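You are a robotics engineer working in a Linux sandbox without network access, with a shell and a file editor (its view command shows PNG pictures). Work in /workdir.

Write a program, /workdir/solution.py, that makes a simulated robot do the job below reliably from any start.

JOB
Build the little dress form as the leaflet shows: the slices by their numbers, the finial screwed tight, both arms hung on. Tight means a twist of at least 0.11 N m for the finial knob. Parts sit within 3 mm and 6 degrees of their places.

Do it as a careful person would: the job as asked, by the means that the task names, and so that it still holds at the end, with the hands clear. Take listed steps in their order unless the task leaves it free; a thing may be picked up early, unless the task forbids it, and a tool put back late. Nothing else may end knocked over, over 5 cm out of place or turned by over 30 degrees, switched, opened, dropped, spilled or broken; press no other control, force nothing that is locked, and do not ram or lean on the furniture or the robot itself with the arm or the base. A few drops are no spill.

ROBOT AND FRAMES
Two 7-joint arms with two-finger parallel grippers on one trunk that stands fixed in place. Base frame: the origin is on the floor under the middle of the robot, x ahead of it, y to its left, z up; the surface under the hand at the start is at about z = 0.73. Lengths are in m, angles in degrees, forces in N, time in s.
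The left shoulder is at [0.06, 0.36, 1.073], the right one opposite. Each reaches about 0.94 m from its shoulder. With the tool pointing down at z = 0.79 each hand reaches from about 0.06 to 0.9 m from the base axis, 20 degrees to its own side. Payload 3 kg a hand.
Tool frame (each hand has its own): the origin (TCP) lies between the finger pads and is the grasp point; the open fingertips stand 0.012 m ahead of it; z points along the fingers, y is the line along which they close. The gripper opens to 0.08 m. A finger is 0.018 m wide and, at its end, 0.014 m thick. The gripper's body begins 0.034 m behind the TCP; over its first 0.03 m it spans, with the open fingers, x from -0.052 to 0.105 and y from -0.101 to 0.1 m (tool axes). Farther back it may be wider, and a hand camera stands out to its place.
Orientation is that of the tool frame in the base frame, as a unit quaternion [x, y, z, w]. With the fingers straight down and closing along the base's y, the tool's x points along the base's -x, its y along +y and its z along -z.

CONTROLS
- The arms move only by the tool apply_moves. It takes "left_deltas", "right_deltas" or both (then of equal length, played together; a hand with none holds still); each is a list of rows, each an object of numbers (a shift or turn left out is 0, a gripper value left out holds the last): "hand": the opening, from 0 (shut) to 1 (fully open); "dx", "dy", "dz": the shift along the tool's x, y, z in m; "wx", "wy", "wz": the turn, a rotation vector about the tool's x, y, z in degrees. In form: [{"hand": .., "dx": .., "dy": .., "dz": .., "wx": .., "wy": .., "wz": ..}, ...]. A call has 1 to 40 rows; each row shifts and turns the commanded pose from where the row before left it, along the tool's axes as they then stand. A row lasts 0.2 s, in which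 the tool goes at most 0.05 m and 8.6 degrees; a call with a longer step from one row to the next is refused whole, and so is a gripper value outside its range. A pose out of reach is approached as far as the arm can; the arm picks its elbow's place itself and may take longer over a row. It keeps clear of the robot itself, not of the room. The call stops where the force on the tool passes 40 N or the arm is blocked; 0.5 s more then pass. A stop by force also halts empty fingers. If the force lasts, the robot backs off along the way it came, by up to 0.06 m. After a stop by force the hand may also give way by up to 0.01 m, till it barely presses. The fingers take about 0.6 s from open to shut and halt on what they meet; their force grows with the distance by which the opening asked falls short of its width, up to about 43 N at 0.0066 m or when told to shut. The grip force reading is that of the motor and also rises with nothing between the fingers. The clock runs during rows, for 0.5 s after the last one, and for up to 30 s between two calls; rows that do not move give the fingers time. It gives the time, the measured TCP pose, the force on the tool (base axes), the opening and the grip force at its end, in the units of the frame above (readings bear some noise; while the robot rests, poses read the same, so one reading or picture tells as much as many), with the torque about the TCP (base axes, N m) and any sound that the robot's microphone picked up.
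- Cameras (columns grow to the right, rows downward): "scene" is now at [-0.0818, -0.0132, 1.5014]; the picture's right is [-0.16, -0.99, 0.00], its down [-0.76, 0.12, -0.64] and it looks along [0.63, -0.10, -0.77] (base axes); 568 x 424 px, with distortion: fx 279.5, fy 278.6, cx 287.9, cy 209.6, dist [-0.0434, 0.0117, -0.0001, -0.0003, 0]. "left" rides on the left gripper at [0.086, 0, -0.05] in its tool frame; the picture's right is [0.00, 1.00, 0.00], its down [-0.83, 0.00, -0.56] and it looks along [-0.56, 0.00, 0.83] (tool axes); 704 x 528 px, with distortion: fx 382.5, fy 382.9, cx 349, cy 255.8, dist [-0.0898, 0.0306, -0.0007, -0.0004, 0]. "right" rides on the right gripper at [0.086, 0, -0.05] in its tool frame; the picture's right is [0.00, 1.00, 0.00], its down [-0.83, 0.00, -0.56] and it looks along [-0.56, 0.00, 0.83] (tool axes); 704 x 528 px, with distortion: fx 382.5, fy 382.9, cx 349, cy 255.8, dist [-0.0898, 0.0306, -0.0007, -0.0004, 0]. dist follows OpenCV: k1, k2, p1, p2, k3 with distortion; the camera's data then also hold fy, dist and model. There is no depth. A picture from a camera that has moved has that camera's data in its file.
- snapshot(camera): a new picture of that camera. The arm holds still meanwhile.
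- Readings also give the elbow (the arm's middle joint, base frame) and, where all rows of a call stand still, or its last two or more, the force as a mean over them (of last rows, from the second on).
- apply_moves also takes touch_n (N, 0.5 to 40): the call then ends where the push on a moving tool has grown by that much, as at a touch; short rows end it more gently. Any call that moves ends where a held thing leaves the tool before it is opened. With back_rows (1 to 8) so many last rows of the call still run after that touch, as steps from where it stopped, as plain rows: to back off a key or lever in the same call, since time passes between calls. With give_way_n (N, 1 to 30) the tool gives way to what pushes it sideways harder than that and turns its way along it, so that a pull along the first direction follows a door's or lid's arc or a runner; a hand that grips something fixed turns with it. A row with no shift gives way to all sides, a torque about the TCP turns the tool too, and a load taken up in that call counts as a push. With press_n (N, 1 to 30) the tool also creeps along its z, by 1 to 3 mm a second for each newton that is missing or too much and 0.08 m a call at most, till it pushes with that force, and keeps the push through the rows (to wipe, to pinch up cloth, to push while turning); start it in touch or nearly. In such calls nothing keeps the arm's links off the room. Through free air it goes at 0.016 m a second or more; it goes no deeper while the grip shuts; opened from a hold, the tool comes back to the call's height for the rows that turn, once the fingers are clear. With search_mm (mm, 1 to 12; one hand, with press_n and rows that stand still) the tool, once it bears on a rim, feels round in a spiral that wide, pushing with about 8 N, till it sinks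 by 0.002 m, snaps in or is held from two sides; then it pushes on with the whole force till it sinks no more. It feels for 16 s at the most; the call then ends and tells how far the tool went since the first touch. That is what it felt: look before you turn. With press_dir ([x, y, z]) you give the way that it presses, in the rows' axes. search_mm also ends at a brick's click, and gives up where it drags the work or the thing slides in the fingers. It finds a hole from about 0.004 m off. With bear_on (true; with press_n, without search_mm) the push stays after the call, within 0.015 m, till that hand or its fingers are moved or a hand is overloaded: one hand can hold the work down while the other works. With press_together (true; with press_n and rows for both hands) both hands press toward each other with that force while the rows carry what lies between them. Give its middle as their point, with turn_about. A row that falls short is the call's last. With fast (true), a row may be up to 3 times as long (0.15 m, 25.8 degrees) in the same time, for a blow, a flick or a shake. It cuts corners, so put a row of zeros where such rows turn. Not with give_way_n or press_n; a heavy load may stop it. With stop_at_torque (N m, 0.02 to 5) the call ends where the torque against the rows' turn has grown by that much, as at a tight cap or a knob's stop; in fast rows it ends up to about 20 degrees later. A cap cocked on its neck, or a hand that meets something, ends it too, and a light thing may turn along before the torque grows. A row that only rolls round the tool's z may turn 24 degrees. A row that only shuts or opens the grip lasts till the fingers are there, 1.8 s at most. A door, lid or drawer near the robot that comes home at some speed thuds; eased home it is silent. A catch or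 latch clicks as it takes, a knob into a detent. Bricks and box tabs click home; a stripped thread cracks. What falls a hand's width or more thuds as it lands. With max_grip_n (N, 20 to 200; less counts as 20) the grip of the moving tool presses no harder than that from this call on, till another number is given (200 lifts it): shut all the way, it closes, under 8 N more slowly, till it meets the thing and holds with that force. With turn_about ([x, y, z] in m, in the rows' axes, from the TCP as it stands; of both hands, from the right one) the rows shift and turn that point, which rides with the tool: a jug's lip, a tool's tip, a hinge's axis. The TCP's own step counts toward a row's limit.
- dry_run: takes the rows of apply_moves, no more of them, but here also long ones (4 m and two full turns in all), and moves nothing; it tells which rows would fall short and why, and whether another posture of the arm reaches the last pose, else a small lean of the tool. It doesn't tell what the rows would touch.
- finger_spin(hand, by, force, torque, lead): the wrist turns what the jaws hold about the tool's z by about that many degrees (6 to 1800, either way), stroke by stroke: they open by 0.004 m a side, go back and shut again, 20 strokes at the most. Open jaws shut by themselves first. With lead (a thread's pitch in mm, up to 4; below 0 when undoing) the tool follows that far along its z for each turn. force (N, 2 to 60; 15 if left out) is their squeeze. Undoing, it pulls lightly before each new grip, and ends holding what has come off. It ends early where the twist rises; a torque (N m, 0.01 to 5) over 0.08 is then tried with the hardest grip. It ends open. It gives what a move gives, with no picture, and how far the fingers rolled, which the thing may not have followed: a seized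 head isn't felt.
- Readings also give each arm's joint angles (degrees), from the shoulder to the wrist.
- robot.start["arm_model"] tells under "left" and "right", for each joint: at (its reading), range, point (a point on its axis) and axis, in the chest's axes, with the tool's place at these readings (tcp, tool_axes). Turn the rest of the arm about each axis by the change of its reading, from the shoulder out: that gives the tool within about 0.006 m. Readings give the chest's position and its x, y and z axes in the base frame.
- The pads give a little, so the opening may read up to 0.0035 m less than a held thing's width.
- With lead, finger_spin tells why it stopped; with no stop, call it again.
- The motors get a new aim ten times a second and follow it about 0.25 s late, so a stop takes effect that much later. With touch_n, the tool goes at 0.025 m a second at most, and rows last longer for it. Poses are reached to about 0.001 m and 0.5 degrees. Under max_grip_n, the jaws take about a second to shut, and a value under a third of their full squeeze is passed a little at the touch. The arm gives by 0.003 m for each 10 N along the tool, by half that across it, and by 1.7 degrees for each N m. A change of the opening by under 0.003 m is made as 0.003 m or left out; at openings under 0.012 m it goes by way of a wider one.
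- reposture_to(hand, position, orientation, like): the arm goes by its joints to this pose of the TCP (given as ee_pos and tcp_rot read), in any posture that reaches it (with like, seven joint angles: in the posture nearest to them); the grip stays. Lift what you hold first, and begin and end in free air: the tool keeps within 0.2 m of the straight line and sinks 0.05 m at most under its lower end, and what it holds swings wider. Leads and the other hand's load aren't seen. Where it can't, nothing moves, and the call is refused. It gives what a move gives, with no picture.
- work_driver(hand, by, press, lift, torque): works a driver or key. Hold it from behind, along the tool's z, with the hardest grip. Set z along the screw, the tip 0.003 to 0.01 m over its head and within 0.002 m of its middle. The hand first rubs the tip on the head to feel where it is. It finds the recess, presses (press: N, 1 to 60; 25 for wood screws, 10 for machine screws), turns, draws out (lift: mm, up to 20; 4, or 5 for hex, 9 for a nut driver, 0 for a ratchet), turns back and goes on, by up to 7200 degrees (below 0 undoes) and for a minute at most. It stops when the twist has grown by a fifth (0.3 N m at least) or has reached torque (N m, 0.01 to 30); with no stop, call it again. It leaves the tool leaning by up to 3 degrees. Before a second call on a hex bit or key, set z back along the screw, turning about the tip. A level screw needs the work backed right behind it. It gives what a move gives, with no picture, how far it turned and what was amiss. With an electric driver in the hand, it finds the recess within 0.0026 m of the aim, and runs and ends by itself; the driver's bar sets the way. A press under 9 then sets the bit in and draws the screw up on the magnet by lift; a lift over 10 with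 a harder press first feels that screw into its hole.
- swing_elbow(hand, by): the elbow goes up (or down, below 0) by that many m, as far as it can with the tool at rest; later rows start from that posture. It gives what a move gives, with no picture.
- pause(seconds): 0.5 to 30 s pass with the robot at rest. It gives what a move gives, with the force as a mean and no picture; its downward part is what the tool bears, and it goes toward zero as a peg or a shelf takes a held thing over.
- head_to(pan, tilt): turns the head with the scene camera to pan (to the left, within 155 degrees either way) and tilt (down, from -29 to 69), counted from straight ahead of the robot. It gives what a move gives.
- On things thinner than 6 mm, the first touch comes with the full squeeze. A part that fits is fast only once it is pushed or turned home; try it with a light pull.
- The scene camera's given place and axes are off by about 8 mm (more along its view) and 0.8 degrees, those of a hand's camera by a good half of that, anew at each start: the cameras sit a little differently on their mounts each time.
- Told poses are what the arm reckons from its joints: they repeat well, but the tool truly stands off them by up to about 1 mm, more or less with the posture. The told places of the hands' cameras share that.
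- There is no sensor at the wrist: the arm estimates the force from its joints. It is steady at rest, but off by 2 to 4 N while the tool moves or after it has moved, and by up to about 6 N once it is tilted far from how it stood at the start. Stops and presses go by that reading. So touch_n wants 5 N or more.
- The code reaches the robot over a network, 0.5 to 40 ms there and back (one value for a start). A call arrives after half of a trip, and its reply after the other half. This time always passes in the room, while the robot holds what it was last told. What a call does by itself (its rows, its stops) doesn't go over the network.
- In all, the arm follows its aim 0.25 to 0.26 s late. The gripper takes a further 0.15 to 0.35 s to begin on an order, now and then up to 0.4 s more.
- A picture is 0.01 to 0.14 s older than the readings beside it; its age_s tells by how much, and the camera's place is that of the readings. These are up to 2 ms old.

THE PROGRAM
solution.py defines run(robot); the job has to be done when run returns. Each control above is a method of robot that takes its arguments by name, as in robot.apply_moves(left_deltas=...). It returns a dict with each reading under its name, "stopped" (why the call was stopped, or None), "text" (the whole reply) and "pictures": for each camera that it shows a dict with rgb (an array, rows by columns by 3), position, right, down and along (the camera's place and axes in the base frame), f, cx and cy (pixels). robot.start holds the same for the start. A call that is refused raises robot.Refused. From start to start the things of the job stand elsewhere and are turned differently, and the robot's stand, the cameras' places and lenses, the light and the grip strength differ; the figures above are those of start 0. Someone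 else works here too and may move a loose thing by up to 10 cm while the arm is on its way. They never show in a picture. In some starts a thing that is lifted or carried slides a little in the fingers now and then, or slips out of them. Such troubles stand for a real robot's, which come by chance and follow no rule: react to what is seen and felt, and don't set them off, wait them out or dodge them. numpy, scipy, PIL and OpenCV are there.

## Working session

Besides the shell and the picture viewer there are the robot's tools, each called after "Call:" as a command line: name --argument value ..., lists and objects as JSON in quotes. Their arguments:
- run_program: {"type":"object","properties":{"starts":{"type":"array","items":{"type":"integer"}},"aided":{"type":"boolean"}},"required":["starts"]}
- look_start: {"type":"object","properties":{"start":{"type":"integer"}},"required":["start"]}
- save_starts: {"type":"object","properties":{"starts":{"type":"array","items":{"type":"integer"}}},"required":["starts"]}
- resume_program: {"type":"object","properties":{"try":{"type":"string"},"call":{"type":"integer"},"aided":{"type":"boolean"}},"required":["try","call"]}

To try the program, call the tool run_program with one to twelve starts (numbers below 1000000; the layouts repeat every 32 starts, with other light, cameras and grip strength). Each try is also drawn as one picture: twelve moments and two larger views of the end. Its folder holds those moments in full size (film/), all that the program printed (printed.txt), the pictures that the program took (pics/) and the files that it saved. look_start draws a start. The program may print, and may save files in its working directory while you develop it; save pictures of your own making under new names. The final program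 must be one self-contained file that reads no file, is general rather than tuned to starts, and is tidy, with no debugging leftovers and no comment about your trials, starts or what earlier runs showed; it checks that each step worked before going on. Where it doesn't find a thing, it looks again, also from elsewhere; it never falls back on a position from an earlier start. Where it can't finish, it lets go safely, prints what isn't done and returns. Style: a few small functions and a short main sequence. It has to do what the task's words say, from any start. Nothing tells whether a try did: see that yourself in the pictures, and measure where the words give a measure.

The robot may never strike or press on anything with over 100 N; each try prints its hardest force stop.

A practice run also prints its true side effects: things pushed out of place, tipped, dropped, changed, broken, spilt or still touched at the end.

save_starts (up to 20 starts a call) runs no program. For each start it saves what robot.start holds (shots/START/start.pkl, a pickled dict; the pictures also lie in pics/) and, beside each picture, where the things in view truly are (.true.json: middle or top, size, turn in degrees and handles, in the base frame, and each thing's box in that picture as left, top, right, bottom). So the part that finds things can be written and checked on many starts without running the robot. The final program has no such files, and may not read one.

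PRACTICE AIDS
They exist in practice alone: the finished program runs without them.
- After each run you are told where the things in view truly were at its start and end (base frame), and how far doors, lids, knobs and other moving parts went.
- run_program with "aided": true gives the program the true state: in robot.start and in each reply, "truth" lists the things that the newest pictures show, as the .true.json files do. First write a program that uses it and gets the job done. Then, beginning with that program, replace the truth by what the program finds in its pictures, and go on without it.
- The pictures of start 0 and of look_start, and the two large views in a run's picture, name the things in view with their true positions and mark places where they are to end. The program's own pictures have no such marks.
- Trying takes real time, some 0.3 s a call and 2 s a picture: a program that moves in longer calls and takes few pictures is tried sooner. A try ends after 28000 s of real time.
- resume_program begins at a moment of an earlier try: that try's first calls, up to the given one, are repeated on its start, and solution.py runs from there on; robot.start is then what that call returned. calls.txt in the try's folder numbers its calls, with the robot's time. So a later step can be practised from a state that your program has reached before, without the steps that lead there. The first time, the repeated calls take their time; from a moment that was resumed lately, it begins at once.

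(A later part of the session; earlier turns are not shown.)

```bash
cd /workdir; cat src/c_shape.py src/d_view.py
```

```text
# ---------------------------------------------------------------- the look of things (in mm)

def oval(a, front, back, z, count=32):
    """The outline of a slice; its front is toward -y."""
    around = np.arange(count) * 2 * np.pi / count
    x, y = (np.sign(v) * abs(v) ** 0.8 for v in (np.cos(around), np.sin(around)))
    return np.c_[a * x, np.where(y < 0, front, back) * y, np.full(count, z)]


def lathe(*profile, x=0.0, y=0.0, count=20):
    """The points of a round body, from its (radius, height) pairs."""
    around = np.arange(count) * 2 * np.pi / count
    return np.array([(x + r * np.cos(a), y + r * np.sin(a), z) for r, z in profile for a in around])


def block(xs, ys, zs):
    return np.array(list(itertools.product(xs, ys, zs)), float)


def square(half, zs, x=0.0):
    return block((x - half, x + half), (-half, half), zs)


class Shape:
    """Convex pieces, each a material and its corners, with points along their edges and skin."""

    def __init__(self, pieces, spacing=1.5):
        self.planes, edges, skin = [], [], []
        for material, corners in pieces:
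            hull = ConvexHull(corners * MM)
            self.planes.append(np.unique(hull.equations.round(7), axis=0))
            edges += self.edge_points(hull, spacing * MM)
            skin += [(*row, material) for row in self.skin_points(hull, 1.6 * spacing * MM)]
        self.edges = np.array(edges)
        skin = list(itertools.compress(skin, self.depth(np.array([row[0] for row in skin])) < 2e-5))
        self.points, self.normals, self.materials = (np.array(column) for column in zip(*skin))
        self.corners = np.concatenate([corners for _, corners in pieces]) * MM
        self.boxes = np.array([(corners.min(0), corners.max(0)) for _, corners in pieces]) * MM
        self.box = np.array([self.corners.min(0), self.corners.max(0)])
        self.middle, self.radius = self.box.mean(0), norm(np.ptp(self.box, axis=0)) / 2
        self.cell = min(self.radius / 8, 0.015)
        self.sparse = self.points[np.unique((self.points / self.cell).round(), axis=0, return_index=True)[1]]

    @staticmethod
    def edge_points(hull, spacing):
        """Rows of a point, the way its edge runs and the normals of the faces beside it."""
        rows = []
        for face, corner in np.ndindex(hull.neighbors.shape):
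            normals = hull.equations[[face, hull.neighbors[face, corner]], :3]
            if face < hull.neighbors[face, corner] and normals[0] @ normals[1] < 0.99999:
                a, b = hull.points[np.delete(hull.simplices[face], corner)]
                count = max(1, round(norm(b - a) / spacing))
                rows += [(a + (b - a) * (i + 0.5) / count, unit(b - a), *normals) for i in range(count)]
        return rows

    @staticmethod
    def skin_points(hull, spacing):
        """Evenly spread points on the faces, each with its normal."""
        a, b, c = hull.points[hull.simplices].transpose(1, 0, 2)
        areas = np.cumsum(norm(np.cross(b - a, c - a), axis=1)) / 2
        face = np.searchsorted(areas, np.arange(0, areas[-1], spacing ** 2))
        shares = np.outer(np.arange(len(face)), (0.7549, 0.5698)) % 1
        u, v = np.where(shares.sum(1, keepdims=True) > 1, 1 - shares, shares).T[..., None]
        return zip(a[face] + u * (b - a)[face] + v * (c - a)[face], hull.equations[face, :3])

    def depth(self, points):
        """How deep the points lie inside."""
        return -np.min([(points @ p[:, :3].T + p[:, 3]).max(1) for p in self.planes], axis=0)

    def hides(self, eye, points, slack=0.4 * MM):
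        """Which of the points the shape hides from the eye."""
        hidden, length = np.zeros(len(points), bool), norm(points - eye, axis=1)
        for planes in self.planes:
            rate = (points - eye) @ planes[:, :3].T + 1e-12
            cross = -(planes[:, :3] @ eye + planes[:, 3] + 5e-5) / rate
            enter = np.where(rate < 0, cross, 0).max(1)
            hidden |= (enter < np.where(rate > 0, cross, 9).min(1)) & (enter < 1 - slack / length)
        return hidden


OUTLINES = np.array([(43, 26, 29), (44, 27, 30), (40, 25, 27), (32, 22, 21), (33, 23, 21),
                     (37, 29, 23), (40, 33, 25), (46, 25, 24), (50, 19, 20)], float)
SLICES = {"hem": "purple", "hip": "blue", "belly": "teal", "waist": "red",
          "midriff": "lime", "rib": "orange", "bust": "pink", "shoulder": "yellow"}


def pegs(z):
    return [("wood", lathe((r, z), (r, z + 6.7), (r - 1.2, z + 7.9), x=x)) for x, r in ((14, 5.65), (-14, 3.85))]


def slice_shape(number, colour):
    def section(z, extra=0.0):
        return oval(*(OUTLINES[number - 1] * (20 - z) + OUTLINES[number] * z) / 20 + extra, z)

    pieces = [("linen", np.r_[section(0), section(20)]),
              (colour, np.r_[section(7.1, 0.2), section(12.7, 0.2)])]
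    pieces += [("black", lathe((r, -0.1), (r, 1), x=x)) for x, r in ((14, 5.9), (-14, 4.1))]
    if number < len(SLICES):
        return Shape(pieces + pegs(20) + [(colour, lathe((7.4, 19), (7.4, 20.1), y=-12.5))])
    return Shape(pieces + [("black", square(4.3, (19, 20.1), x)) for x in (-37, 37)]
                 + [("wood", square(6, (20, 30))), (colour, lathe((7.4, 19), (7.4, 20.1), x=-19))])


SHAPES = {name: slice_shape(i + 1, colour) for i, (name, colour) in enumerate(SLICES.items())}
SHAPES["stand"] = Shape([("walnut", np.r_[oval(*OUTLINES[0], 68), oval(*OUTLINES[0], 75)]),
                         ("black", lathe((65, 0), (65, 8), (14, 20), count=40)),
                         ("black", lathe((9, 20), (9, 68)))] + pegs(75))
SHAPES["neck"] = Shape([("linen", lathe((15.5, 0), (12.45, 26), count=32)),
                        ("brass", lathe((2.95, 26), (2.95, 38.5), (2.1, 39.8), count=12)), ("black", square(6.25, (-0.1, 1)))])
SHAPES["disc"] = Shape([("walnut", lathe((14.35, 0), (14.35, 4.6), count=32))])
SHAPES["finial"] = Shape([("brass", lathe((7.8, 0), (7.5, 3), (5, 6))),
                          ("brass", lathe((5, 6), (10.5, 11.1), (11, 20), (5.9, 26.4), (0.3, 29))),
                          ("brass", lathe((3.2, -0.1), (3.2, 1), count=12))])
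ARMS = ("first arm", "second arm")
SHAPES[ARMS[0]] = SHAPES[ARMS[1]] = Shape([
    ("linen", np.concatenate([lathe((1.5, 0), (3.7, 2), (4.4, 5.5), (3.7, 9), (1.5, 11), x=x, y=y, count=8)
                              for x in (-3.9, 27) for y in (-5.4, 5.4)])),
    ("linen", lathe((8, 7), (11, 3), (8.5, -82), (7.5, -85), (5.5, -86.4), x=25.5)),
    ("wood", square(4, (-16, 1)))])
SHAPES["board"] = Shape([("green", block((-165, 165), (-440, 440), (-9, 0)))], 8)
SHAPES["rack"] = Shape([("wood", np.r_[oval(50, 12, 12, 0), oval(50, 12, 12, 95)])], 3)
SHAPES["leaflet"] = Shape([("paper", np.r_[block((-96, -93), (-210, 210), (4,)), block((43, 46), (-210, 210), (265,))]),
                           ("paper", block((-96, 96), (-210, 210), (0, 3)))], 6)
FINGER = Shape([("black", block((-10, 10), (-0.5, 15.5), (-7, 13))),
                ("paper", np.r_[block((-10, 10), (7, 16), (-5,)), block((-12, 12), (11, 29), (-24, -40))])], 6)


# ---------------------------------------------------------------- pictures

# For each material: the two ends of its range of tints (log red and log blue over green, counted from
# the board's green), the tolerance around them, and its least and greatest brightness.
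TINTS = {"linen": ((0.43, 0.03), (0.46, 0.0), 0.04, 35, 255), "wood": ((0.53, -0.11), (0.62, -0.26), 0.05, 35, 255),
         "walnut": ((0.57, 0.03), (0.72, -0.06), 0.05, 0, 150), "black": ((0.38, 0.15), (0.44, 0.1), 0.08, 0, 120),
         "paper": ((0.38, 0.13), (0.42, 0.06), 0.04, 70, 255), "brass": ((0.55, -0.55), (0.6, -1.4), (0.17, 0.08), 0, 255),
         "purple": ((0.56, 0.4), (0.8, 0.85), 0.08, 0, 255), "blue": ((0.27, 0.42), (-0.05, 0.75), 0.09, 0, 255),
         "teal": ((0.08, 0.14), (-0.55, 0.19), 0.045, 0, 255), "red": ((0.9, 0.04), (1.6, 0.08), 0.08, 0, 255),
         "lime": ((0.12, -0.16), (-0.2, -0.3), 0.055, 0, 255), "orange": ((0.76, -0.22), (1.0, -0.6), 0.07, 0, 255),
         "pink": ((0.7, 0.26), (0.92, 0.36), 0.06, 0, 255), "yellow": ((0.54, -0.48), (0.6, -1.1), 0.08, 0, 255)}


def tint(colour):
    return np.log(colour[..., ::2] + 4) - np.log(colour[..., 1:2] + 4)


class View:
    """A picture, the pose and colour cast of its camera, and the shapes (with poses) that screen it."""

    def __init__(self, picture, pose, cast=None, screens=()):
        self.rgb = picture["rgb"].astype(np.float32)
        self.lens = np.array([[picture["f"], 0, picture["cx"]], [0, picture["fy"], picture["cy"]], [0, 0, 1]])
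        self.distortion = np.array(picture["dist"], float)
        self.pose, self.cast, self.screens, self.maps = pose, cast, list(screens), {}

    def project(self, points):
        """The pixels of points in the base frame."""
        local = apply(inv(self.pose), points)
        x, y = np.moveaxis(local[..., :2] / np.maximum(local[..., 2:], 1e-3), -1, 0).clip(-2, 2)
        k1, k2, p1, p2, k3 = self.distortion
        rr = x * x + y * y
        scale = 1 + rr * (k1 + rr * (k2 + rr * k3)) + 2 * p1 * y + 2 * p2 * x
        return np.stack([x * scale + p2 * rr, y * scale + p1 * rr], -1) * self.lens.diagonal()[:2] + self.lens[:2, 2]

    def onto(self, pixels, z):
        """Where the rays through the pixels meet the level plane at height z."""
        flat = cv2.undistortPointsIter(np.array(pixels, float).reshape(-1, 1, 2), self.lens, self.distortion,
                                       None, None, (3, 20, 1e-6)).reshape(-1, 2)
        rays = np.c_[flat, np.ones(len(flat))] @ self.pose[:3, :3].T
        return self.pose[:3, 3] + rays * ((z - self.pose[2, 3]) / np.minimum(rays[:, 2:], -1e-3))

    def sample(self, pixels, image=None):
        image = self.rgb if image is None else image
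        flat = pixels.reshape(-1, 2).astype(np.float32)
        padded = np.resize(flat, (len(flat) // 512 + 1, 512, 2)) if len(flat) else np.zeros((1, 1, 2), np.float32)
        values = cv2.remap(image, padded, None, cv2.INTER_LINEAR, borderMode=cv2.BORDER_REPLICATE)
        return values.reshape(-1, *image.shape[2:])[:len(flat)].reshape(pixels.shape[:-1] + image.shape[2:])

    def frames(self, points, border=3):
        pixels = self.project(points)
        return ((pixels > border) & (pixels < np.array(self.rgb.shape[1::-1]) - border)).all(-1)

    def shows(self, points, screens=()):
        """Which points lie in the picture and behind no screen."""
        seen = self.frames(points)
        for shape, pose in self.screens + list(screens):
            eye, local = inv(pose)[:3] @ self.pose[:, 3], apply(inv(pose), points[seen])
            near = norm(np.cross(unit(local - eye), shape.middle - eye), axis=1) < shape.radius
            seen[np.flatnonzero(seen)[near]] = ~shape.hides(eye, local[near])
        return seen

    def outline(self, shape, pose, screens=()):
        """Points on the shape's creases and contours that show, and the way they run."""
        points, ways, normals = shape.edges[:, 0], shape.edges[:, 1], shape.edges[:, 2:]
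        facing = np.einsum("nij,nj->ni", normals, inv(pose)[:3] @ self.pose[:, 3] - points) > 0
        crease = (normals[:, 0] * normals[:, 1]).sum(1) < 0.6
        keep = np.flatnonzero((facing[:, 0] != facing[:, 1]) | (facing.all(1) & crease))
        keep = keep[self.shows(apply(pose, points[keep]), [(shape, pose), *screens])]
        return points[keep], ways[keep]

    def likeness(self, material):
        """For each pixel, how much it looks like that material (0 to 1)."""
        if material not in self.maps:
            first, last, tolerance, dark, bright = TINTS[material]
            smooth, way = cv2.GaussianBlur(self.rgb, (0, 0), 0.7), np.float32(np.subtract(last, first) / tolerance)
            off = (tint(smooth) - np.float32(self.cast + first)) / np.float32(tolerance)
            off -= (off @ way / (way @ way)).clip(0, 1)[..., None] * way
            lit = (smooth[..., 1] >= dark) & (smooth[..., 1] <= bright)
            self.maps[material] = np.exp(-(off[..., 0] ** 2 + off[..., 1] ** 2) / 2) * lit
        return self.maps[material]

    def contrast(self, pixels, normals, offsets):
        """How sharply the picture changes across an edge, at these offsets from each of its pixels."""
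        along = np.linspace(-1.5, 1.5, 3)[:, None, None, None] * normals[:, None, ::-1] * (1, -1)
        colour = self.sample(pixels[:, None] + offsets[:, None] * normals[:, None] + along).mean(0)
        change = gaussian_filter1d(colour, 1.4, axis=1, order=1, mode="nearest") * 2
        shade = (change * unit(colour + 5)).sum(2)
        hue = np.maximum((change ** 2).sum(2) - shade ** 2, 0)
        return np.sqrt(shade ** 2 + 16 * hue) / (norm(colour.mean(1), axis=1, keepdims=True) + 30)


def fit(shape, pose, views, spread, reach=8, screens=(), prior=None):
    """Moves a shape till its edges lie on those in the pictures; gives its pose and the share that do.

    spread: how far it may be off, along (mm) and about (degrees) the base axes; reach: in pixels.
    """
    prior = pose if prior is None else prior
    spread = np.maximum(np.r_[np.multiply(spread[:3], MM), np.radians(spread[3:])], 1e-6)
    for width in (reach, max(reach / 2, 3), 3):
        offsets, middle = np.arange(-width - 2, width + 2.1, 0.5), apply(pose, shape.middle)
        found = [edge_evidence(view, shape, pose, offsets, screens) for view in views]
        slopes, evidence = (np.concatenate(column) for column in zip(*found))
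        if len(slopes) < 12:
            return pose, 0.0
        drift = np.r_[middle - apply(prior, shape.middle), unscrew(pose @ inv(prior))[3:]]
        step = np.zeros(6)
        for blur in np.geomspace(width / 2.5, 0.8, 12):
            weights = evidence * np.exp(-0.5 * ((offsets - (slopes @ step)[:, None]) / blur) ** 2)
            total = weights.sum(1) + 1e-9
            trust = total / (total + 0.4) / (6 * max(blur, 1) ** 2)
            step = np.linalg.solve((slopes.T * trust) @ slopes + np.diag(spread ** -2),
                                   slopes.T @ (trust * (weights @ offsets) / total) - drift / spread ** 2)
        pose = shift(*middle) @ screw(step) @ shift(*-middle) @ pose
    return pose, np.mean(np.max(evidence * (abs(offsets - (slopes @ step)[:, None]) < 0.6), axis=1))


def edge_evidence(view, shape, pose, offsets, screens):
    """For each edge point: how it moves across its edge with the pose, and where edges are seen."""
    points, ways = view.outline(shape, pose, screens)
    points, ways = apply(pose, points), ways @ pose[:3, :3].T
    pixels = view.project(points)
    motion = (view.project(points[:, None] + 1e-5 * np.eye(3)) - pixels[:, None]) / 1e-5
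    normals = unit(np.einsum("ni,nij->nj", ways, motion))[:, ::-1] * (1, -1)
    across = np.einsum("nij,nj->ni", motion, normals)
    contrast = view.contrast(pixels, normals, offsets)
    crest = maximum_filter1d(contrast, 7, axis=1) + 1e-6
    evidence = (contrast / crest) ** 4 * crest ** 2 / (crest ** 2 + 0.05 ** 2)
    return np.c_[across, np.cross(points - apply(pose, shape.middle), across)], evidence
```

```bash
cd /workdir; cat src/e_calib.py src/f_search.py src/g_room.py
```

```text
# ---------------------------------------------------------------- the board, whose grid sets the cameras right

BOARD_Z, TABLE_Z = 0.739, 0.730


def greenish(colour):
    return (colour[..., 1] > 1.05 * colour[..., 0]) & (colour[..., 1] > 0.95 * colour[..., 2])


def find_board(views):
    """The board is the large green rectangle on the table."""
    step = 4 * MM
    x, y = np.meshgrid(np.arange(0, 1.2, step), np.arange(-0.9, 0.9, step))
    plane, votes = np.dstack([x, y, np.full_like(x, BOARD_Z)]), np.zeros(x.shape)
    for view in views:
        seen = view.frames(plane) & (norm(plane - view.pose[:3, 3], axis=2) < 2 * (view.pose[2, 3] - BOARD_Z))
        votes[seen] += np.where(greenish(view.sample(view.project(plane[seen]))), 1, -0.6)
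    best, patch = (0.3, None), np.dstack([*np.meshgrid(np.arange(-65, 66), np.arange(-120, 121)), np.zeros((241, 131))])
    for yaw in np.arange(-10, 10.1, 1.0):
        inside = (abs(apply(turn("z", -yaw), patch * step))[..., :2] < SHAPES["board"].box[1, :2]).all(2)
        match = cv2.filter2D(np.sign(votes), -1, inside / inside.sum(), borderType=cv2.BORDER_CONSTANT)
        if match.max() > best[0]:
            best = match.max(), shift(*plane.reshape(-1, 3)[match.argmax()]) @ turn("z", yaw)
    return best[1]


def colour_cast(views, board):
    """The tint of the board's green in these views."""
    points = apply(board, SHAPES["board"].points)
    colours = np.concatenate([view.sample(view.project(points[view.shows(points)])) for view in views])
    return np.median(tint(colours[greenish(colours)]), axis=0)


def grid_lines(view, board, reach):
    """Pieces of the board's main grid lines: a point of each, its normal and the ray that it is seen on."""
    xs, ys = np.arange(-150, 151, 50) * MM, np.arange(-425, 426, 50) * MM
    middles, normals = np.array([((x, y + 0.025, 0), (1, 0, 0)) for x in xs for y in ys[:-1]]
                                + [((x + 0.025, y, 0), (0, 1, 0)) for x in xs[:-1] for y in ys]).transpose(1, 0, 2)
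    near = view.frames(apply(board, middles), 25) & (norm(apply(board, middles) - view.pose[:3, 3], axis=1) < 0.45)
    middles, normals = middles[near], normals[near]
    offsets, along = np.arange(-reach, reach, 0.25 * MM), np.linspace(-0.018, 0.018, 19)
    colour = view.sample(view.project(apply(board, middles[:, None, None] + offsets[:, None, None] * normals[:, None, None]
                                            + along[:, None] * np.cross(normals, UP)[:, None, None])))
    bright = np.log(colour.sum(3) + 3).mean(2)
    ridge = gaussian_filter1d(bright, 2, mode="nearest") - gaussian_filter1d(bright, 8, mode="nearest")
    crest = ridge[:, 1:-1].argmax(1) + 1
    before, top, after = (ridge[np.arange(len(ridge)), crest + i] for i in (-1, 0, 1))
    offset = offsets[crest] + 0.25 * MM * np.clip((after - before) / np.maximum(4 * top - 2 * (before + after), 1e-9), -1, 1)
    good = (greenish(colour).mean((1, 2)) > 0.9) & (top > 0.03)
    return middles[good], normals[good], apply(inv(view.pose) @ board, middles + offset[:, None] * normals)[good]


def grid_errors(camera, board, lines):
    middles, normals, rays = lines
    camera = inv(board) @ camera
    rays = rays @ camera[:3, :3].T
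    return ((camera[:3, 3] - rays * camera[2, 3] / rays[:, 2:] - middles) * normals).sum(1) / MM


def calibrate(views):
    """Corrects the poses of one camera's views; gives the error of its mount and the board's pose."""
    told, board, guess = [view.pose for view in views], find_board(views), np.zeros(10)
    if board is None:
        raise Trouble("the work board is not seen")

    def poses(x):
        return [pose @ screw(x) for pose in told], board @ screw(np.r_[x[6:9], 0, 0, x[9]])

    def errors(x):
        cameras, where = poses(x)
        return np.concatenate([grid_errors(camera, where, found) for camera, found in zip(cameras, lines)]
                              + [x * (50, 50, 50, 30, 30, 30, 10, 10, 500, 10)])

    for reach in (14 * MM, 8 * MM, 4 * MM, 3 * MM):
        lines = [grid_lines(view, poses(guess)[1], reach) for view in views]
        guess = least_squares(errors, guess, loss="cauchy", f_scale=reach * 150).x
        for view, pose in zip(views, poses(guess)[0]):
            view.pose = pose
    if np.sum(abs(errors(guess)) < 0.5) < 80:
        raise Trouble("the board's grid is not seen well")
    return screw(guess), poses(guess)[1]


# ---------------------------------------------------------------- finding parts

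# For each kind of part: the materials that give it away, the main one first, and the ways it can lie.
UPRIGHT, UPSIDE_DOWN = np.eye(4), turn("x", 180)
KINDS = {name: (("linen", colour), [UPRIGHT]) for name, colour in SLICES.items()}
KINDS.update(stand=(("walnut",), [UPRIGHT]), disc=(("walnut",), [UPRIGHT]),
             neck=(("linen", "brass"), [UPRIGHT, turn("y", 97)]), finial=(("brass",), [turn("y", 90), UPRIGHT]))
KINDS.update({arm: (("linen",), [turn("x", 90), turn("x", -90)]) for arm in ARMS})
ROUND = ("neck", "disc", "finial")


def settled(shape, pose, board):
    """The pose lowered onto the board or the table; over the board's edge the shape leans."""
    pose = inv(board) @ pose
    pose = shift(z=-apply(pose, shape.corners)[:, 2].min()) @ pose
    points, middle, (bottom, half) = apply(pose, shape.corners), apply(pose, shape.middle), SHAPES["board"].box
    axis = np.argmax(abs(middle[:2]) - half[:2])
    outward = np.eye(3)[axis] * np.sign(middle[axis])
    overhang = points[points[:, 2] < MM] @ outward - half[axis]
    if overhang.min() > 0:
        return board @ shift(z=bottom[2]) @ pose
    if abs(middle[axis]) > half[axis]:
        lean = np.arcsin(-bottom[2] / max(overhang.max(), 25 * MM)) * np.cross(UP, outward)
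        pose = screw(np.r_[outward * half[axis], lean]) @ shift(*-outward * half[axis]) @ pose
    return board @ pose


def colour_match(kind, pose, views, shifts=np.zeros((1, 3)), screens=()):
    """How well the pictures show a part's materials on it and not around it, for each shift of it (0 to 1)."""
    shape, found, around = SHAPES[kind], {}, [np.zeros((len(shifts), 1))]
    points, normals = apply(pose, shape.points), shape.normals @ pose[:3, :3].T
    for view in views:
        def likeness(chosen, material):
            chosen = chosen[::len(chosen) // 30 + 1]
            chosen = chosen[view.shows(chosen, screens)]
            return view.sample(view.project(chosen + shifts[:, None]), view.likeness(material))

        facing = (normals * unit(view.pose[:3, 3] - points)).sum(1)
        for material in np.unique(shape.materials[facing > 0.35]):
            found.setdefault(material, []).append(likeness(points[(facing > 0.35) & (shape.materials == material)], material))
        halo = (points + 3 * MM * normals)[abs(facing) < 0.2]
        beyond = apply(inv(pose), 3 * halo - 2 * view.pose[:3, 3])
        around.append(likeness(halo[~shape.hides(inv(pose)[:3] @ view.pose[:, 3], beyond)], KINDS[kind][0][0]))
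    found = [values for values in map(np.hstack, found.values()) if values.shape[1] > 2] or [np.zeros((len(shifts), 1))]
    match = np.average([np.log(values.mean(1) + 0.03) for values in found], 0, [values.shape[1] for values in found])
    return np.exp(match) * (1 - 0.6 * np.hstack(around).mean(1))


def colour_spots(kind, rest, views, area, others):
    """The places in an area (a grid of points) above which the most of a part's materials show."""
    shape, votes = SHAPES[kind], []
    points = apply(shift(z=-apply(rest, shape.corners)[:, 2].min()) @ rest, shape.points)
    for material in KINDS[kind][0]:
        own = points[(shape.materials == material) & (shape.normals @ rest[2, :3] > -0.3)]
        plane, total, count = area + own[:, 2].mean() * UP, 0, 0.3
        for view in views:
            weight = view.frames(plane) * (0.3 / norm(plane - view.pose[:3, 3], axis=2)).clip(0, 1) ** 3
            total, count = total + weight * view.sample(view.project(plane), view.likeness(material)), count + weight
        size = 0.7 * points[:, :2].std(0).mean() * (1 + len(votes)) / norm(area[0, 1] - area[0, 0])
        votes.append(cv2.GaussianBlur(total / count, (0, 0), size))
    peaks = (votes[0] == cv2.dilate(votes[0], np.ones((9, 9)))) & (votes[0] > 0.05)
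    for other, pose in others:
        peaks[peaks] = other.depth(apply(inv(pose), area[peaks] + 0.01 * UP)) < -4 * MM
    strength = np.prod(np.add(votes, 0.002), axis=0)[peaks]
    return area[peaks][np.argsort(-strength)[:min(6, np.sum(strength > 0.05 * strength.max(initial=0)))]]


def judge(kind, pose, views, spread, reach=8, screens=()):
    """Fits a part to the pictures; gives how well they bear it out (0 to 1), and its pose."""
    pose, edges = fit(SHAPES[kind], pose, views, spread, reach, screens)
    return edges * colour_match(kind, pose, views, screens=[(SHAPES[kind], pose), *screens])[0], pose


def nearest(views, point, count=3):
    seeing = [view for view in views if view.frames(point, 20) and view.shows(point[None])[0]]
    return sorted(seeing, key=lambda view: norm(view.pose[:3, 3] - point))[:count]


def sweep(kind, rest, spot, views, board, yaws, step):
    """For each yaw of a part that lies near a spot: the best match of its colours, and the pose."""
    shape, shifts, guesses = SHAPES[kind], block(range(-4, 5), range(-4, 5), (0,)) * step, []
    for yaw in (0,) if kind in ROUND and abs(rest[2, 2]) > 0.9 else yaws:
        pose = shift(*spot) @ turn("z", yaw) @ rest @ shift(*-shape.middle)
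        match = colour_match(kind, settled(shape, pose, board), views, shifts)
        guesses.append((match.max(), settled(shape, shift(*shifts[match.argmax()]) @ pose, board)))
    return guesses


def best_of(guesses):
    return max(guesses, key=lambda guess: guess[0], default=(0.0, None))


def search(kind, views, area, board, others=()):
    """Looks for a part within an area (a grid of points) among other things; gives its rating and pose."""
    shape, guesses = SHAPES[kind], []
    for rest in KINDS[kind][1]:
        for spot in colour_spots(kind, rest, views, area, others):
            close = nearest(views, spot + 0.02 * UP, 2)
            match, pose = best_of(sweep(kind, rest, spot, close, board, range(0, 360, 45), 2 * MM + shape.radius / 16))
            if match > max(0.1, 0.5 * best_of(guesses)[0]):
                turned = sweep(kind, rest, apply(pose, shape.middle), close, board, range(0, 360, 12), 1.5 * MM)
                crests = maximum_filter1d([match for match, _ in turned], 5, mode="wrap")
                guesses += [guess for guess, crest in zip(turned, crests) if guess[0] == crest]

    def tried(pose):
        return judge(kind, pose, nearest(views, apply(pose, shape.middle)), (5, 5, 3, 4, 4, 10), 8, others)

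    guesses = sorted(guesses, key=lambda guess: -guess[0])[:5]
    rating, pose = best_of(tried(pose) for match, pose in guesses if match > 0.7 * guesses[0][0])
    if pose is None or kind in ROUND:
        return rating, pose
    return best_of(tried(pose @ shift(*shape.middle) @ turn("z", yaw) @ shift(*-shape.middle)) for yaw in (0, 180))


def find_leaflet(view, board):
    """The leaflet stands behind the board, where it hides the table's wood; gives its rating and pose."""
    face = block((0,), np.arange(-0.245, 0.25, 0.014), np.arange(-0.021, 0.12, 0.014))
    outside = np.where((abs(face[:, 1]) > 0.21) | (face[:, 2] < 0), 1, -1)
    shifts, guesses = block(np.arange(-0.12, 0.15, 0.01), np.arange(-0.3, 0.3, 0.01), (0,)), []
    for yaw in range(-24, 25, 3):
        pose = board @ shift(0.33, 0, TABLE_Z - BOARD_Z) @ turn("z", yaw)
        points = apply(pose @ shift(-0.096, 0, 0.004) @ turn("y", 28), face) + shifts[:, None]
        match = np.sqrt(view.sample(view.project(points), view.likeness("wood"))) @ outside
        guesses.append((match.max(), shift(*shifts[match.argmax()]) @ pose))
    fits = [fit(SHAPES["leaflet"], pose, [view], (20, 20, 2, 0.5, 0.5, 4), 10)
            for _, pose in sorted(guesses, key=lambda guess: -guess[0])[:4]]
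    return best_of(found[::-1] for found in fits)


def grid_around(pose, depth, width):
    x, y = np.meshgrid(np.arange(-depth, depth, 4 * MM), np.arange(-width, width, 4 * MM))
    return apply(pose, np.dstack([x, y, np.zeros_like(x)]))


# ---------------------------------------------------------------- keeping clear of things

def box(xs, ys, zs):
    """The low and the high corner."""
    return np.array([xs, ys, zs], float).T * MM


HAND_BODY = np.array([box((-26, 26), (-105, 105), (-60, -32)), box((-35, 35), (-106, 106), (-115, -54)),
                      box((-55, 0), (-25, 25), (-110, -46)), box((0, 80), (-10, 10), (-100, -48)),
                      box((68, 108), (-20, 20), (-72, -31))])
SIDE_ROOM = 0.65


def hand_boxes(gap):
    inner = gap / 2 / MM
    finger = np.array([box((-9.3, 9.3), (inner, inner + 15), (-8, 12.1)), box((-12, 12), (inner + 5, inner + 29), (-36, -8))])
    return np.concatenate([HAND_BODY, finger, finger * (1, -1, 1)])


def box_corners(boxes):
    return np.concatenate([block(*corners.T) for corners in boxes])


def box_distance(boxes, points):
    beyond = abs(points - boxes.mean(1, keepdims=True)) - np.ptp(boxes, axis=1, keepdims=True) / 2
    return norm(beyond.clip(0), axis=2).min(0)


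def link_balls(elbow, wrist, tool):
    """Balls (centre and radius) that cover the arm from its elbow to its hand."""
    forearm = np.linspace(elbow[:3, 3], wrist[:3, 3], 6)
    centres = np.r_[forearm, apply(tool, [(0, 0, -0.14), (0, 0, -0.19), (0, 0, -0.24)])]
    return np.c_[centres, (0.09, 0.09, 0.085, 0.085, 0.085, 0.085, 0.055, 0.065, 0.06)]


class Room:
    """Where things are, and how the arms get about between them."""

    def __init__(self, hands):
        self.hands, self.places = hands, {}
        self.board, self.floor = shift(0.6, 0, BOARD_Z), 1.0

    def things(self, *without):
        return [(SHAPES[name], pose) for name, pose in self.places.items() if name not in without]

    def obstacles(self, focus=None, without=()):
        """Balls that cover the things, finely near the focus."""
        balls = [np.zeros((0, 4))]
        for shape, pose in self.things(*without):
            points, radius = apply(pose, shape.sparse), shape.cell / 2 + MM
            if focus is not None and shape.radius < 0.2:
                fine = apply(pose, shape.points)
                fine = fine[norm(fine - focus, axis=1) < 0.06]
                balls.append(np.c_[fine, np.full(len(fine), 1.5 * MM)])
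                points = points[norm(points - focus, axis=1) > 0.055]
            balls.append(np.c_[points, np.full(len(points), radius)])
        return np.concatenate(balls)

    def other_arm(self, hand):
        """Balls that cover the other arm."""
        other = self.hands[hand is self.hands[0]]
        frames = other.forward(other.joints)
        points = apply(frames[2], np.concatenate([block(*np.linspace(*corners, 4).T) for corners in hand_boxes(other.gap)]))
        return np.r_[link_balls(*frames), np.c_[points, np.full(len(points), 0.008)]]

    def hand_clearance(self, tool, boxes, obstacles):
        """How far boxes that ride with the tool stay from the obstacles, the table and the wall."""
        corners = apply(inv(self.board) @ tool, box_corners(boxes))
        off_board = (abs(corners[:, :2]) > SHAPES["board"].box[1, :2] + 3 * MM).any(1)
        height = corners[:, 2] + BOARD_Z - self.floor + off_board * (BOARD_Z - TABLE_Z)
        near = obstacles[norm(obstacles[:, :3] - tool[:3, 3], axis=1) < 0.2 + obstacles[:, 3]]
        return min(height.min(), SIDE_ROOM - abs(corners[:, 1]).max(),
                   np.min(box_distance(boxes, apply(inv(tool), near[:, :3])) - near[:, 3], initial=0.05))

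    def arm_clearance(self, frames, obstacles):
        balls = link_balls(*frames)
        room = np.minimum(balls[:, 2] - self.floor, SIDE_ROOM + 0.02 - abs(apply(inv(self.board), balls[:, :3])[:, 1]))
        apart = np.min(cdist(balls[:, :3], obstacles[:, :3]) - obstacles[:, 3], axis=1, initial=1)
        return (np.minimum(room, apart) - balls[:, 3]).min()

    def route(self, hand, goal):
        """Postures by which the arm gets to the goal posture, clear of everything."""
        obstacles = np.r_[self.obstacles(without=[hand.load]), self.other_arm(hand)]
        boxes = hand_boxes(hand.gap)

        def clearance(joints):
            frames = hand.forward(joints)
            load = self.hand_clearance(frames[2] @ hand.hold, SHAPES[hand.load].boxes, obstacles) if hand.load else 1
            return min(load, self.hand_clearance(frames[2], boxes, obstacles), self.arm_clearance(frames, obstacles))

        @functools.cache
        def clear(a, b, margin):
            for joints in np.linspace(a, b, int(span(a, b) / 0.02) + 2):
                if clearance(joints) < min(margin, *(least + 0.1 * span(joints, end) for end, least in ends.items())):
                    return False
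            return True

        start, goal = tuple(hand.joints), tuple(goal)
        ends = {end: min(clearance(end) * np.array([0.6, 1]) - 2 * MM).clip(None, 0.012) for end in (start, goal)}
        for sprinkled in (0, 50):
            outs = [[end] + [tuple(joints) for joints in hand.raised(end, sprinkled)] for end in (start, goal)]
            paths = [(start, first, *middle, last, goal) for first, last in itertools.product(*outs)
                     for middle in ((), (tuple(hand.rest),))]
            for path in sorted(paths, key=lambda path: sum(map(span, path, path[1:])) + 0.05 * len(set(path))):
                if (clear(*path[:2], ends[start]) and clear(*path[-2:], ends[goal])
                        and all(clear(a, b, 0.025) for a, b in zip(path[1:-2], path[2:-1]))):
                    return [np.array(b) for a, b in zip(path, path[1:]) if a != b]
        raise Trouble("the %s arm has no free way" % hand.side)
```

```bash
cd /workdir; cat src/h_plan.py src/i_look.py src/j_carry.py
```

```text
# ---------------------------------------------------------------- choosing grips

# Where the parts belong, seen from the stand, in the leaflet's order.
SEATS = {name: shift(z=0.075 + 0.02 * i) for i, name in enumerate(SLICES)}
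SEATS.update(neck=shift(z=0.235), disc=shift(z=0.261), finial=shift(z=0.2656))
SEATS.update({arm: turn("z", 180 * i) @ shift(0.037, 0, 0.235) for i, arm in enumerate(ARMS)})
HOVER, PLAY, LOOSE = 0.045, 0.014, 1.5

# pose: the tool as seen from the part; exact: firm enough to fit the part with.
Grip = namedtuple("Grip", "pose width cost exact")
Reach = namedtuple("Reach", "hand grip pose joints cost")


def pinches(centre, width, yaws, tilts=(0,), depths=(0,), cost=0.0, skews=(0,)):
    """Grips across a part at a centre (mm), with the fingers tilted about the line along which they close."""
    return [Grip(shift(*np.multiply(centre, MM)) @ turn("z", yaw) @ DOWN @ turn("y", tilt) @ turn("z", skew) @ shift(z=-depth * MM),
                 width * MM, cost + abs(tilt) / 60 + (depth - depths[0]) / 20, cost < LOOSE)
            for yaw, tilt, depth, skew in itertools.product(yaws, tilts, depths, skews)]


def slice_grips(number):
    front, back = OUTLINES[number - 1:number + 1, 1:].max(0)
    grips = [grip for x, cost in ((0, 0.5), (-18, LOOSE), (18, LOOSE))
             for grip in pinches((x, (back - front) / 2, 10), front + back, (0, 180), range(-21, 36, 7), (4.5, 8.5), cost)]
    if number == len(SLICES):
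        return grips + pinches((0, 0, 25), 12, range(0, 360, 90), depths=(8,))
    return (grips + pinches((0.9, 0, 24), 37.5, (90, 270), depths=(9,))
            + pinches((14, 0, 27), 11.3, range(0, 360, 20), (-20, 0, 20), (6, 8.5), LOOSE + 0.5))


GRIPS = {name: slice_grips(i + 1) for i, name in enumerate(SLICES)}
GRIPS["stand"] = (pinches((0, 1.5, 71.5), 55, (0, 180), range(-30, 31, 15))
                  + pinches((0.9, 0, 82), 37.5, (90, 270), (-20, 0, 20), (6, 8.5), 1))
GRIPS["neck"] = pinches((0, 0, 14), 30, (0,), range(-90, 91, 15), (0, 3, 8))
GRIPS["disc"] = pinches((0, 0, 2.3), 28.7, (0,), (-15, 0, 15), (6, 10.4))
GRIPS["finial"] = (pinches((0, 0, 15.5), 22, (0,), range(-90, 91, 10), (0, 3, 6, 10))
                   + pinches((0, 0, 15.5), 25, (0,), range(-90, 91, 30), (3, 8), LOOSE, (-40, -20, 20, 40)))
GRIPS.update({arm: pinches((22, 0, 4), 22, (0, 180), range(-30, 31, 10)) for arm in ARMS})


def way_to(name, pose):
    """The poses through which a part comes down to a place."""
    aside = shift(0.025 if name in ARMS and pose[2, 2] > 0.9 else 0)
    return [shift(z=HOVER) @ pose @ aside, shift(z=HOVER / 2) @ pose, pose]


def twins(name, pose):
    """The poses in which a part looks the same."""
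    if name not in ROUND:
        return [pose]
    level = heading(pose[2, :2]) + 180 if abs(pose[2, 2]) < 0.9 else 0
    return [pose @ turn("z", level + yaw) for yaw in range(0, 360, 15)]


class Site:
    """A place where a part lies or is to lie, in any of some poses, and the ways a hand can hold it there."""

    def __init__(self, room, name, poses):
        self.room, self.name, self.poses, self.known = room, name, poses, {}
        shape = SHAPES[name]
        self.others = room.obstacles(apply(poses[0], shape.middle), [name])
        self.obstacles = np.r_[self.others, np.c_[apply(poses[0], shape.points), np.zeros(len(shape.points))]]

    def reach(self, hand, grip):
        """The easiest way for the hand to hold the part here with the grip, or None."""
        key = hand.side, grip.pose.tobytes()
            outward = unit((self.poses[0][:3, 3] - hand.shoulder) * (1, 1, 0))
            poses = sorted(self.poses, key=lambda pose: ((pose @ grip.pose)[:3, [0, 2]].T @ outward) @ (0.3, -1))
            self.known[key] = next(filter(None, (self.attempt(hand, grip, pose) for pose in poses)), None)

    def attempt(self, hand, grip, pose):
        tool = pose @ grip.pose
        wrist = norm(tool[:3, 3] - WRIST[2] * tool[:3, 2] - hand.shoulder)
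        if tool[2, 2] > 0.1 or abs(tool[2, 1]) > 0.3 or wrist > 0.8 or norm(tool[:2, 3] - hand.shoulder[:2]) < 0.17:
            return None
        tools, boxes = [step @ grip.pose for step in way_to(self.name, pose)], hand_boxes(min(grip.width + PLAY, 0.08))
        if any(self.room.hand_clearance(tool, boxes, self.obstacles) < 0.4 * MM for tool in tools[::-1]):
            return None
        joints, strain = hand.postures(tools)
        if joints is None or self.room.arm_clearance(hand.forward(joints[-1]), self.others) < 5 * MM:
            return None
        crowding = max(0, 1 - self.room.hand_clearance(tools[-1], HAND_BODY, self.others) / 0.015)
        return Reach(hand, grip, pose, joints[0], strain / 2 + crowding + angle(tools[0][:3, 2], -UP) / 60)


def cheapest(name, sites, exact=False):
    """The best way to hold a part at the first of the sites with a grip that also serves at the others."""
    best = np.inf, None
    for grip in sorted(GRIPS[name], key=lambda grip: grip.cost):
        for hand in sites[0].room.hands if grip.cost < best[0] and grip.exact >= exact else ():
            reaches = list(itertools.takewhile(bool, (site.reach(hand, grip) for site in sites)))
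            cost = grip.cost + sum(reach.cost for reach in reaches)
            if len(reaches) == len(sites) and cost < best[0]:
                best = cost, reaches
    return best[1]


def free_spots(room, name, berth):
    """Places on the board that leave a berth around a part, the handiest first."""
    shape, here = SHAPES[name], room.places[name][:3, 3]
    spots = apply(room.board, block(np.arange(-0.1, 0.101, 0.01), np.arange(-0.38, 0.381, 0.01), (0,)))
    left = cdist(spots[:, :2], room.obstacles(without=[name])[:, :2]).min(1) - norm(shape.corners[:, :2], axis=1).max()
    spans = np.array([norm((spots - hand.shoulder)[:, :2], axis=1) for hand in room.hands])
    cost = norm(spots - here, axis=1) / 5 + np.maximum(abs(spans - 0.55) - 0.17, 0).sum(0) - left.clip(None, 0.05)
    if name != "stand":
        cost += np.maximum(0.2 - norm(spots - room.places["stand"][:3, 3], axis=1), 0)
    chosen = []
    for index in np.argsort(cost):
        if left[index] > berth and len(chosen) < 12 and all(norm(spots[index] - spot) > 0.035 for spot in chosen):
            chosen.append(spots[index])
    return chosen


def plan_stopover(room, name, goal):
    """How to take a part up and put it down on the board where it can be gripped for the goal."""
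    start = Site(room, name, twins(name, room.places[name]))
    if not cheapest(name, [start]):
        raise Trouble("the %s cannot be gripped where it lies" % name)
    rest = min(KINDS[name][1], key=lambda rest: angle(rest[2, :3], start.poses[0][2, :3]))
    lies = [turn("z", yaw) @ way for way in (UPRIGHT, rest)[:1 + (rest is not UPRIGHT)]
            for yaw in range(0, 1 if name in ROUND and way is UPRIGHT else 360, 30)]
    for spot, lie in itertools.product(free_spots(room, name, 0.012), lies):
        poses = twins(name, settled(SHAPES[name], shift(*spot) @ lie, room.board))
        reaches = cheapest(name, [start, Site(room, name, poses)])
        if reaches and cheapest(name, [goal, Site(goal.room, name, poses)], True):
            return reaches
    raise Trouble("no grip is found for the " + name)


def built_up_to(room, part, stand):
    """The room as it will be when a part's turn has come, with the stand at that pose."""
    future, earlier = copy.copy(room), list(SEATS)[:list(SEATS).index(part)]
    future.places = {**room.places, "stand": stand, **{name: stand @ SEATS[name] for name in earlier}}
    return future


def serves(room, stand):
    """Whether both arms could be hung on with the stand at that pose."""
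    future = built_up_to(room, ARMS[0], stand)
    return all(cheapest(arm, [Site(future, arm, [stand @ SEATS[arm]]), Site(future, arm, [room.places[arm]])]) for arm in ARMS)


def plan_stand(room):
    """How to bring the stand within reach."""
    stand = room.places["stand"]
    start = Site(room, "stand", [stand])
    for berth, yaw in itertools.product((0.03, 0.01), (0, 25, -25, 50, -50, 75, -75)):
        for spot in free_spots(room, "stand", berth)[:5]:
            pose = placed(stand @ turn("z", yaw), spot)
            reaches = cheapest("stand", [start, Site(room, "stand", [pose])])
            if reaches and serves(room, pose):
                return reaches
    raise Trouble("there is no place within reach for the stand")


# ---------------------------------------------------------------- getting about and looking

RACK = shift(0.1, -0.355) @ turn("z", 90)
HOLDERS = {"disc": shift(-0.115, 0, 0.0085), **{arm: RACK @ turn("z", 180 * i) @ shift(0.037, 0, 0.095) for i, arm in enumerate(ARMS)}}
# For the left hand: a point of the board, and the camera's distance, yaw and pitch.
OUTLOOKS = (((0, 0.33), 0.36, 0, 65), ((0, 0.08), 0.36, -10, 65), ((-0.05, 0.12), 0.29, -80, 48),
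            ((-0.1, 0.2), 0.27, 0, 88), ((-0.07, 0.3), 0.29, 80, 52))
SEEN = 0.3


def travel(room, hand, joints):
    """Takes the arm to a posture by a free way."""
    for goal in room.route(hand, joints):
        for via in np.linspace(hand.joints, goal, int(abs(goal - hand.joints)[:6].max() / 55) + 2)[1:]:
            hand.assume(via)


def park(room, hand):
    if span(hand.joints, hand.rest) > 0.05:
        travel(room, hand, hand.rest)


def approach(room, hand, joints):
    park(room, room.hands[hand is room.hands[0]])
    travel(room, hand, joints)


def outlook(room, hand, point, distance, yaw, pitch):
    """A posture, if there is a safe one, in which the hand's camera looks at the point."""
    tool = turn("z", yaw) @ turn("y", pitch - 55.8) @ DOWN
    tool = placed(tool @ MOUNT, point) @ shift(z=-distance) @ inv(MOUNT)
    joints, obstacles = hand.postures([tool])[0], room.obstacles(without=[hand.load])
    if joints is not None and min(room.hand_clearance(tool, hand_boxes(0.08), obstacles),
                                  room.arm_clearance(hand.forward(joints[0]), obstacles)) > 0.02:
        return joints[0]


def look_from(room, hand, point, distance, yaw, pitch):
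    """Pictures of a point (one or none), from that side or one near it."""
    for further, aside in itertools.product((0, 0.06), (0, 20, -20, 45, -45)):
        joints = outlook(room, hand, point, distance + further, yaw + aside, pitch)
        if joints is not None:
            approach(room, hand, joints)
            return [hand.look()]
    return []


def look_over_board(room, hand, aside=0):
    hand.fingers(0.08)
    return [view for (x, y), distance, yaw, pitch in OUTLOOKS
            for view in look_from(room, hand, apply(room.board, (x, y * hand.sign, 0)), distance, yaw * hand.sign + aside, pitch)]


def look_over_room(room, robot):
    """Finds the board and the leaflet with the head's camera."""
    for pan, tilt in ((0, 48), (-12, 42), (12, 55)):
        robot.head_to(pan=pan, tilt=tilt)
        picture = robot.snapshot(camera="scene")["pictures"]["scene"]
        view = View(picture, told_pose(picture))
        board = find_board([view])
        if board is not None:
            room.board = fit(SHAPES["board"], board, [view], (20, 20, 1, 0.1, 0.1, 2))[0]
            view.cast = colour_cast([view], room.board)
            rating, room.places["leaflet"] = find_leaflet(view, room.board)
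            if rating > 0.5:
                return
    raise Trouble("the board and the leaflet are not seen")


def survey(room, robot):
    """Sets the hands' cameras right by the board's grid, and finds everything on the table."""
    for hand in room.hands:
        park(room, hand)
    look_over_room(room, robot)
    room.floor, views, told = BOARD_Z + 0.11, [], room.board
    for hand in room.hands:
        own = look_over_board(room, hand)
        error, hand.board = calibrate(own)
        hand.mount, hand.cast = MOUNT @ error, colour_cast(own, hand.board)
        for view in own:
            view.cast = hand.cast
        views += own
    left, right = (hand.board for hand in room.hands)
    room.floor, room.board = BOARD_Z, left @ screw(unscrew(inv(left) @ right) / 2)
    room.places.update(leaflet=room.board @ inv(told) @ room.places["leaflet"], rack=room.board @ RACK)
    for name, holder in HOLDERS.items():
        room.places[name] = room.board @ holder
    missing = [name for name in ("stand", *SEATS) if not spot(room, name, views, room.board)]
    for name in missing:
        hunt(room, name)


def spot(room, name, views, board, within=None):
    """Notes where the pictures show a part: at its last place, else near that or anywhere on the table."""
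    shape, last, others = SHAPES[name], room.places.get(name), room.things(name)
    rating, pose = 0, None
    if last is not None:
        rating, pose = judge(name, last, nearest(views, apply(last, shape.middle)), (3, 3, 1, 2, 2, 5), 10, others)
    if rating < SEEN:
        area = grid_around(placed(board, np.r_[last[:2, 3], board[2, 3]]), within, within) if within else grid_around(board @ shift(0.06), 0.3, 0.6)
        rating, pose = search(name, views, area, board, others)
    if rating >= SEEN:
        room.places[name] = pose
    return rating >= SEEN


def hunt(room, name):
    """Looks for a part from more and more places."""
    if name in room.places:
        point = np.r_[room.places[name][:2, 3], BOARD_Z]
        hand = min(room.hands, key=lambda hand: norm(point - hand.shoulder))
        hand.fingers(0.08)
        views = [view for aside in (-50, 50) for view in look_from(room, hand, point, 0.28, heading(point - hand.shoulder) + aside, 65)]
        if spot(room, name, views, hand.board, 0.2):
            return
        del room.places[name]
    for aside in (30, -30):
        if spot(room, name, [view for hand in room.hands for view in look_over_board(room, hand, aside)], room.board):
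            return
    raise Trouble("the %s is not found" % name)


# ---------------------------------------------------------------- taking parts up and putting them down

def check_hold(hand, view):
    """Sees how the part sits in the fingers now."""
    rating, pose = judge(hand.load, hand.pose @ hand.hold, [view], (2, 2, 2, 4, 4, 4), 14)
    if rating < 0.15:
        raise Trouble("the %s is not in the fingers" % hand.load)
    hand.hold = inv(hand.pose) @ pose


def take(room, name, reach):
    """Grips a part and lifts it; False if it turns out to lie elsewhere."""
    hand, grip = reach.hand, reach.grip
    hand.fingers(0.08)
    approach(room, hand, reach.joints)
    if not spot(room, name, [hand.look()], hand.board, 0.06):
        hunt(room, name)
        return False
    reach = Site(room, name, twins(name, room.places[name])).reach(hand, grip)
    if not reach or span(reach.joints, hand.joints) > 0.08:
        return False
    way = [pose @ grip.pose for pose in way_to(name, reach.pose)]
    hand.fingers(grip.width + PLAY)
    hand.move(way[0])
    if not hand.move(*way[1:], rest=2, touch_n=8):
        hand.move(*way[1::-1])
        raise Trouble("the fingers met something on their way to the " + name)
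    hand.fingers(0, max_grip_n=30)
    hand.load, hand.hold, hand.grip = name, inv(hand.pose) @ reach.pose, grip
    hand.move(*way[1::-1])
    check_hold(hand, hand.look())
    return True


def release(room, hand, way):
    """Lets go of the part where it is, and draws back along the way."""
    room.places[hand.load], hand.load = hand.pose @ hand.hold, None
    hand.fingers(hand.grip.width + PLAY)
    hand.move(*way, step=0.01)
    hand.fingers(0.08)


def put_down(room, reach):
    """Sets the part on the board."""
    hand, name = reach.hand, reach.hand.load
    approach(room, hand, reach.joints)
    check_hold(hand, hand.look())
    way = [pose @ reach.grip.pose for pose in way_to(name, reach.pose)]
    drop = apply(way[-1] @ hand.hold, SHAPES[name].corners)[:, 2].min() - hand.board[2, 3]
    hand.move(way[1], shift(z=-drop - MM) @ way[2], touch_n=6)
    release(room, hand, way[1::-1])
    room.places[name] = settled(SHAPES[name], room.places[name], hand.board)


def fetch(room, name, goals):
    """Takes a part up with a grip that can bring it to one of the goals; gives the hand."""
    for _ in range(6):
        goal = Site(room, name, goals)
        direct = cheapest(name, [Site(room, name, twins(name, room.places[name])), goal], True)
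        first, second = direct or plan_stopover(room, name, goal)
        if take(room, name, first):
            if direct:
                return first.hand
            put_down(room, second)
    raise Trouble("the %s could not be taken up" % name)
```

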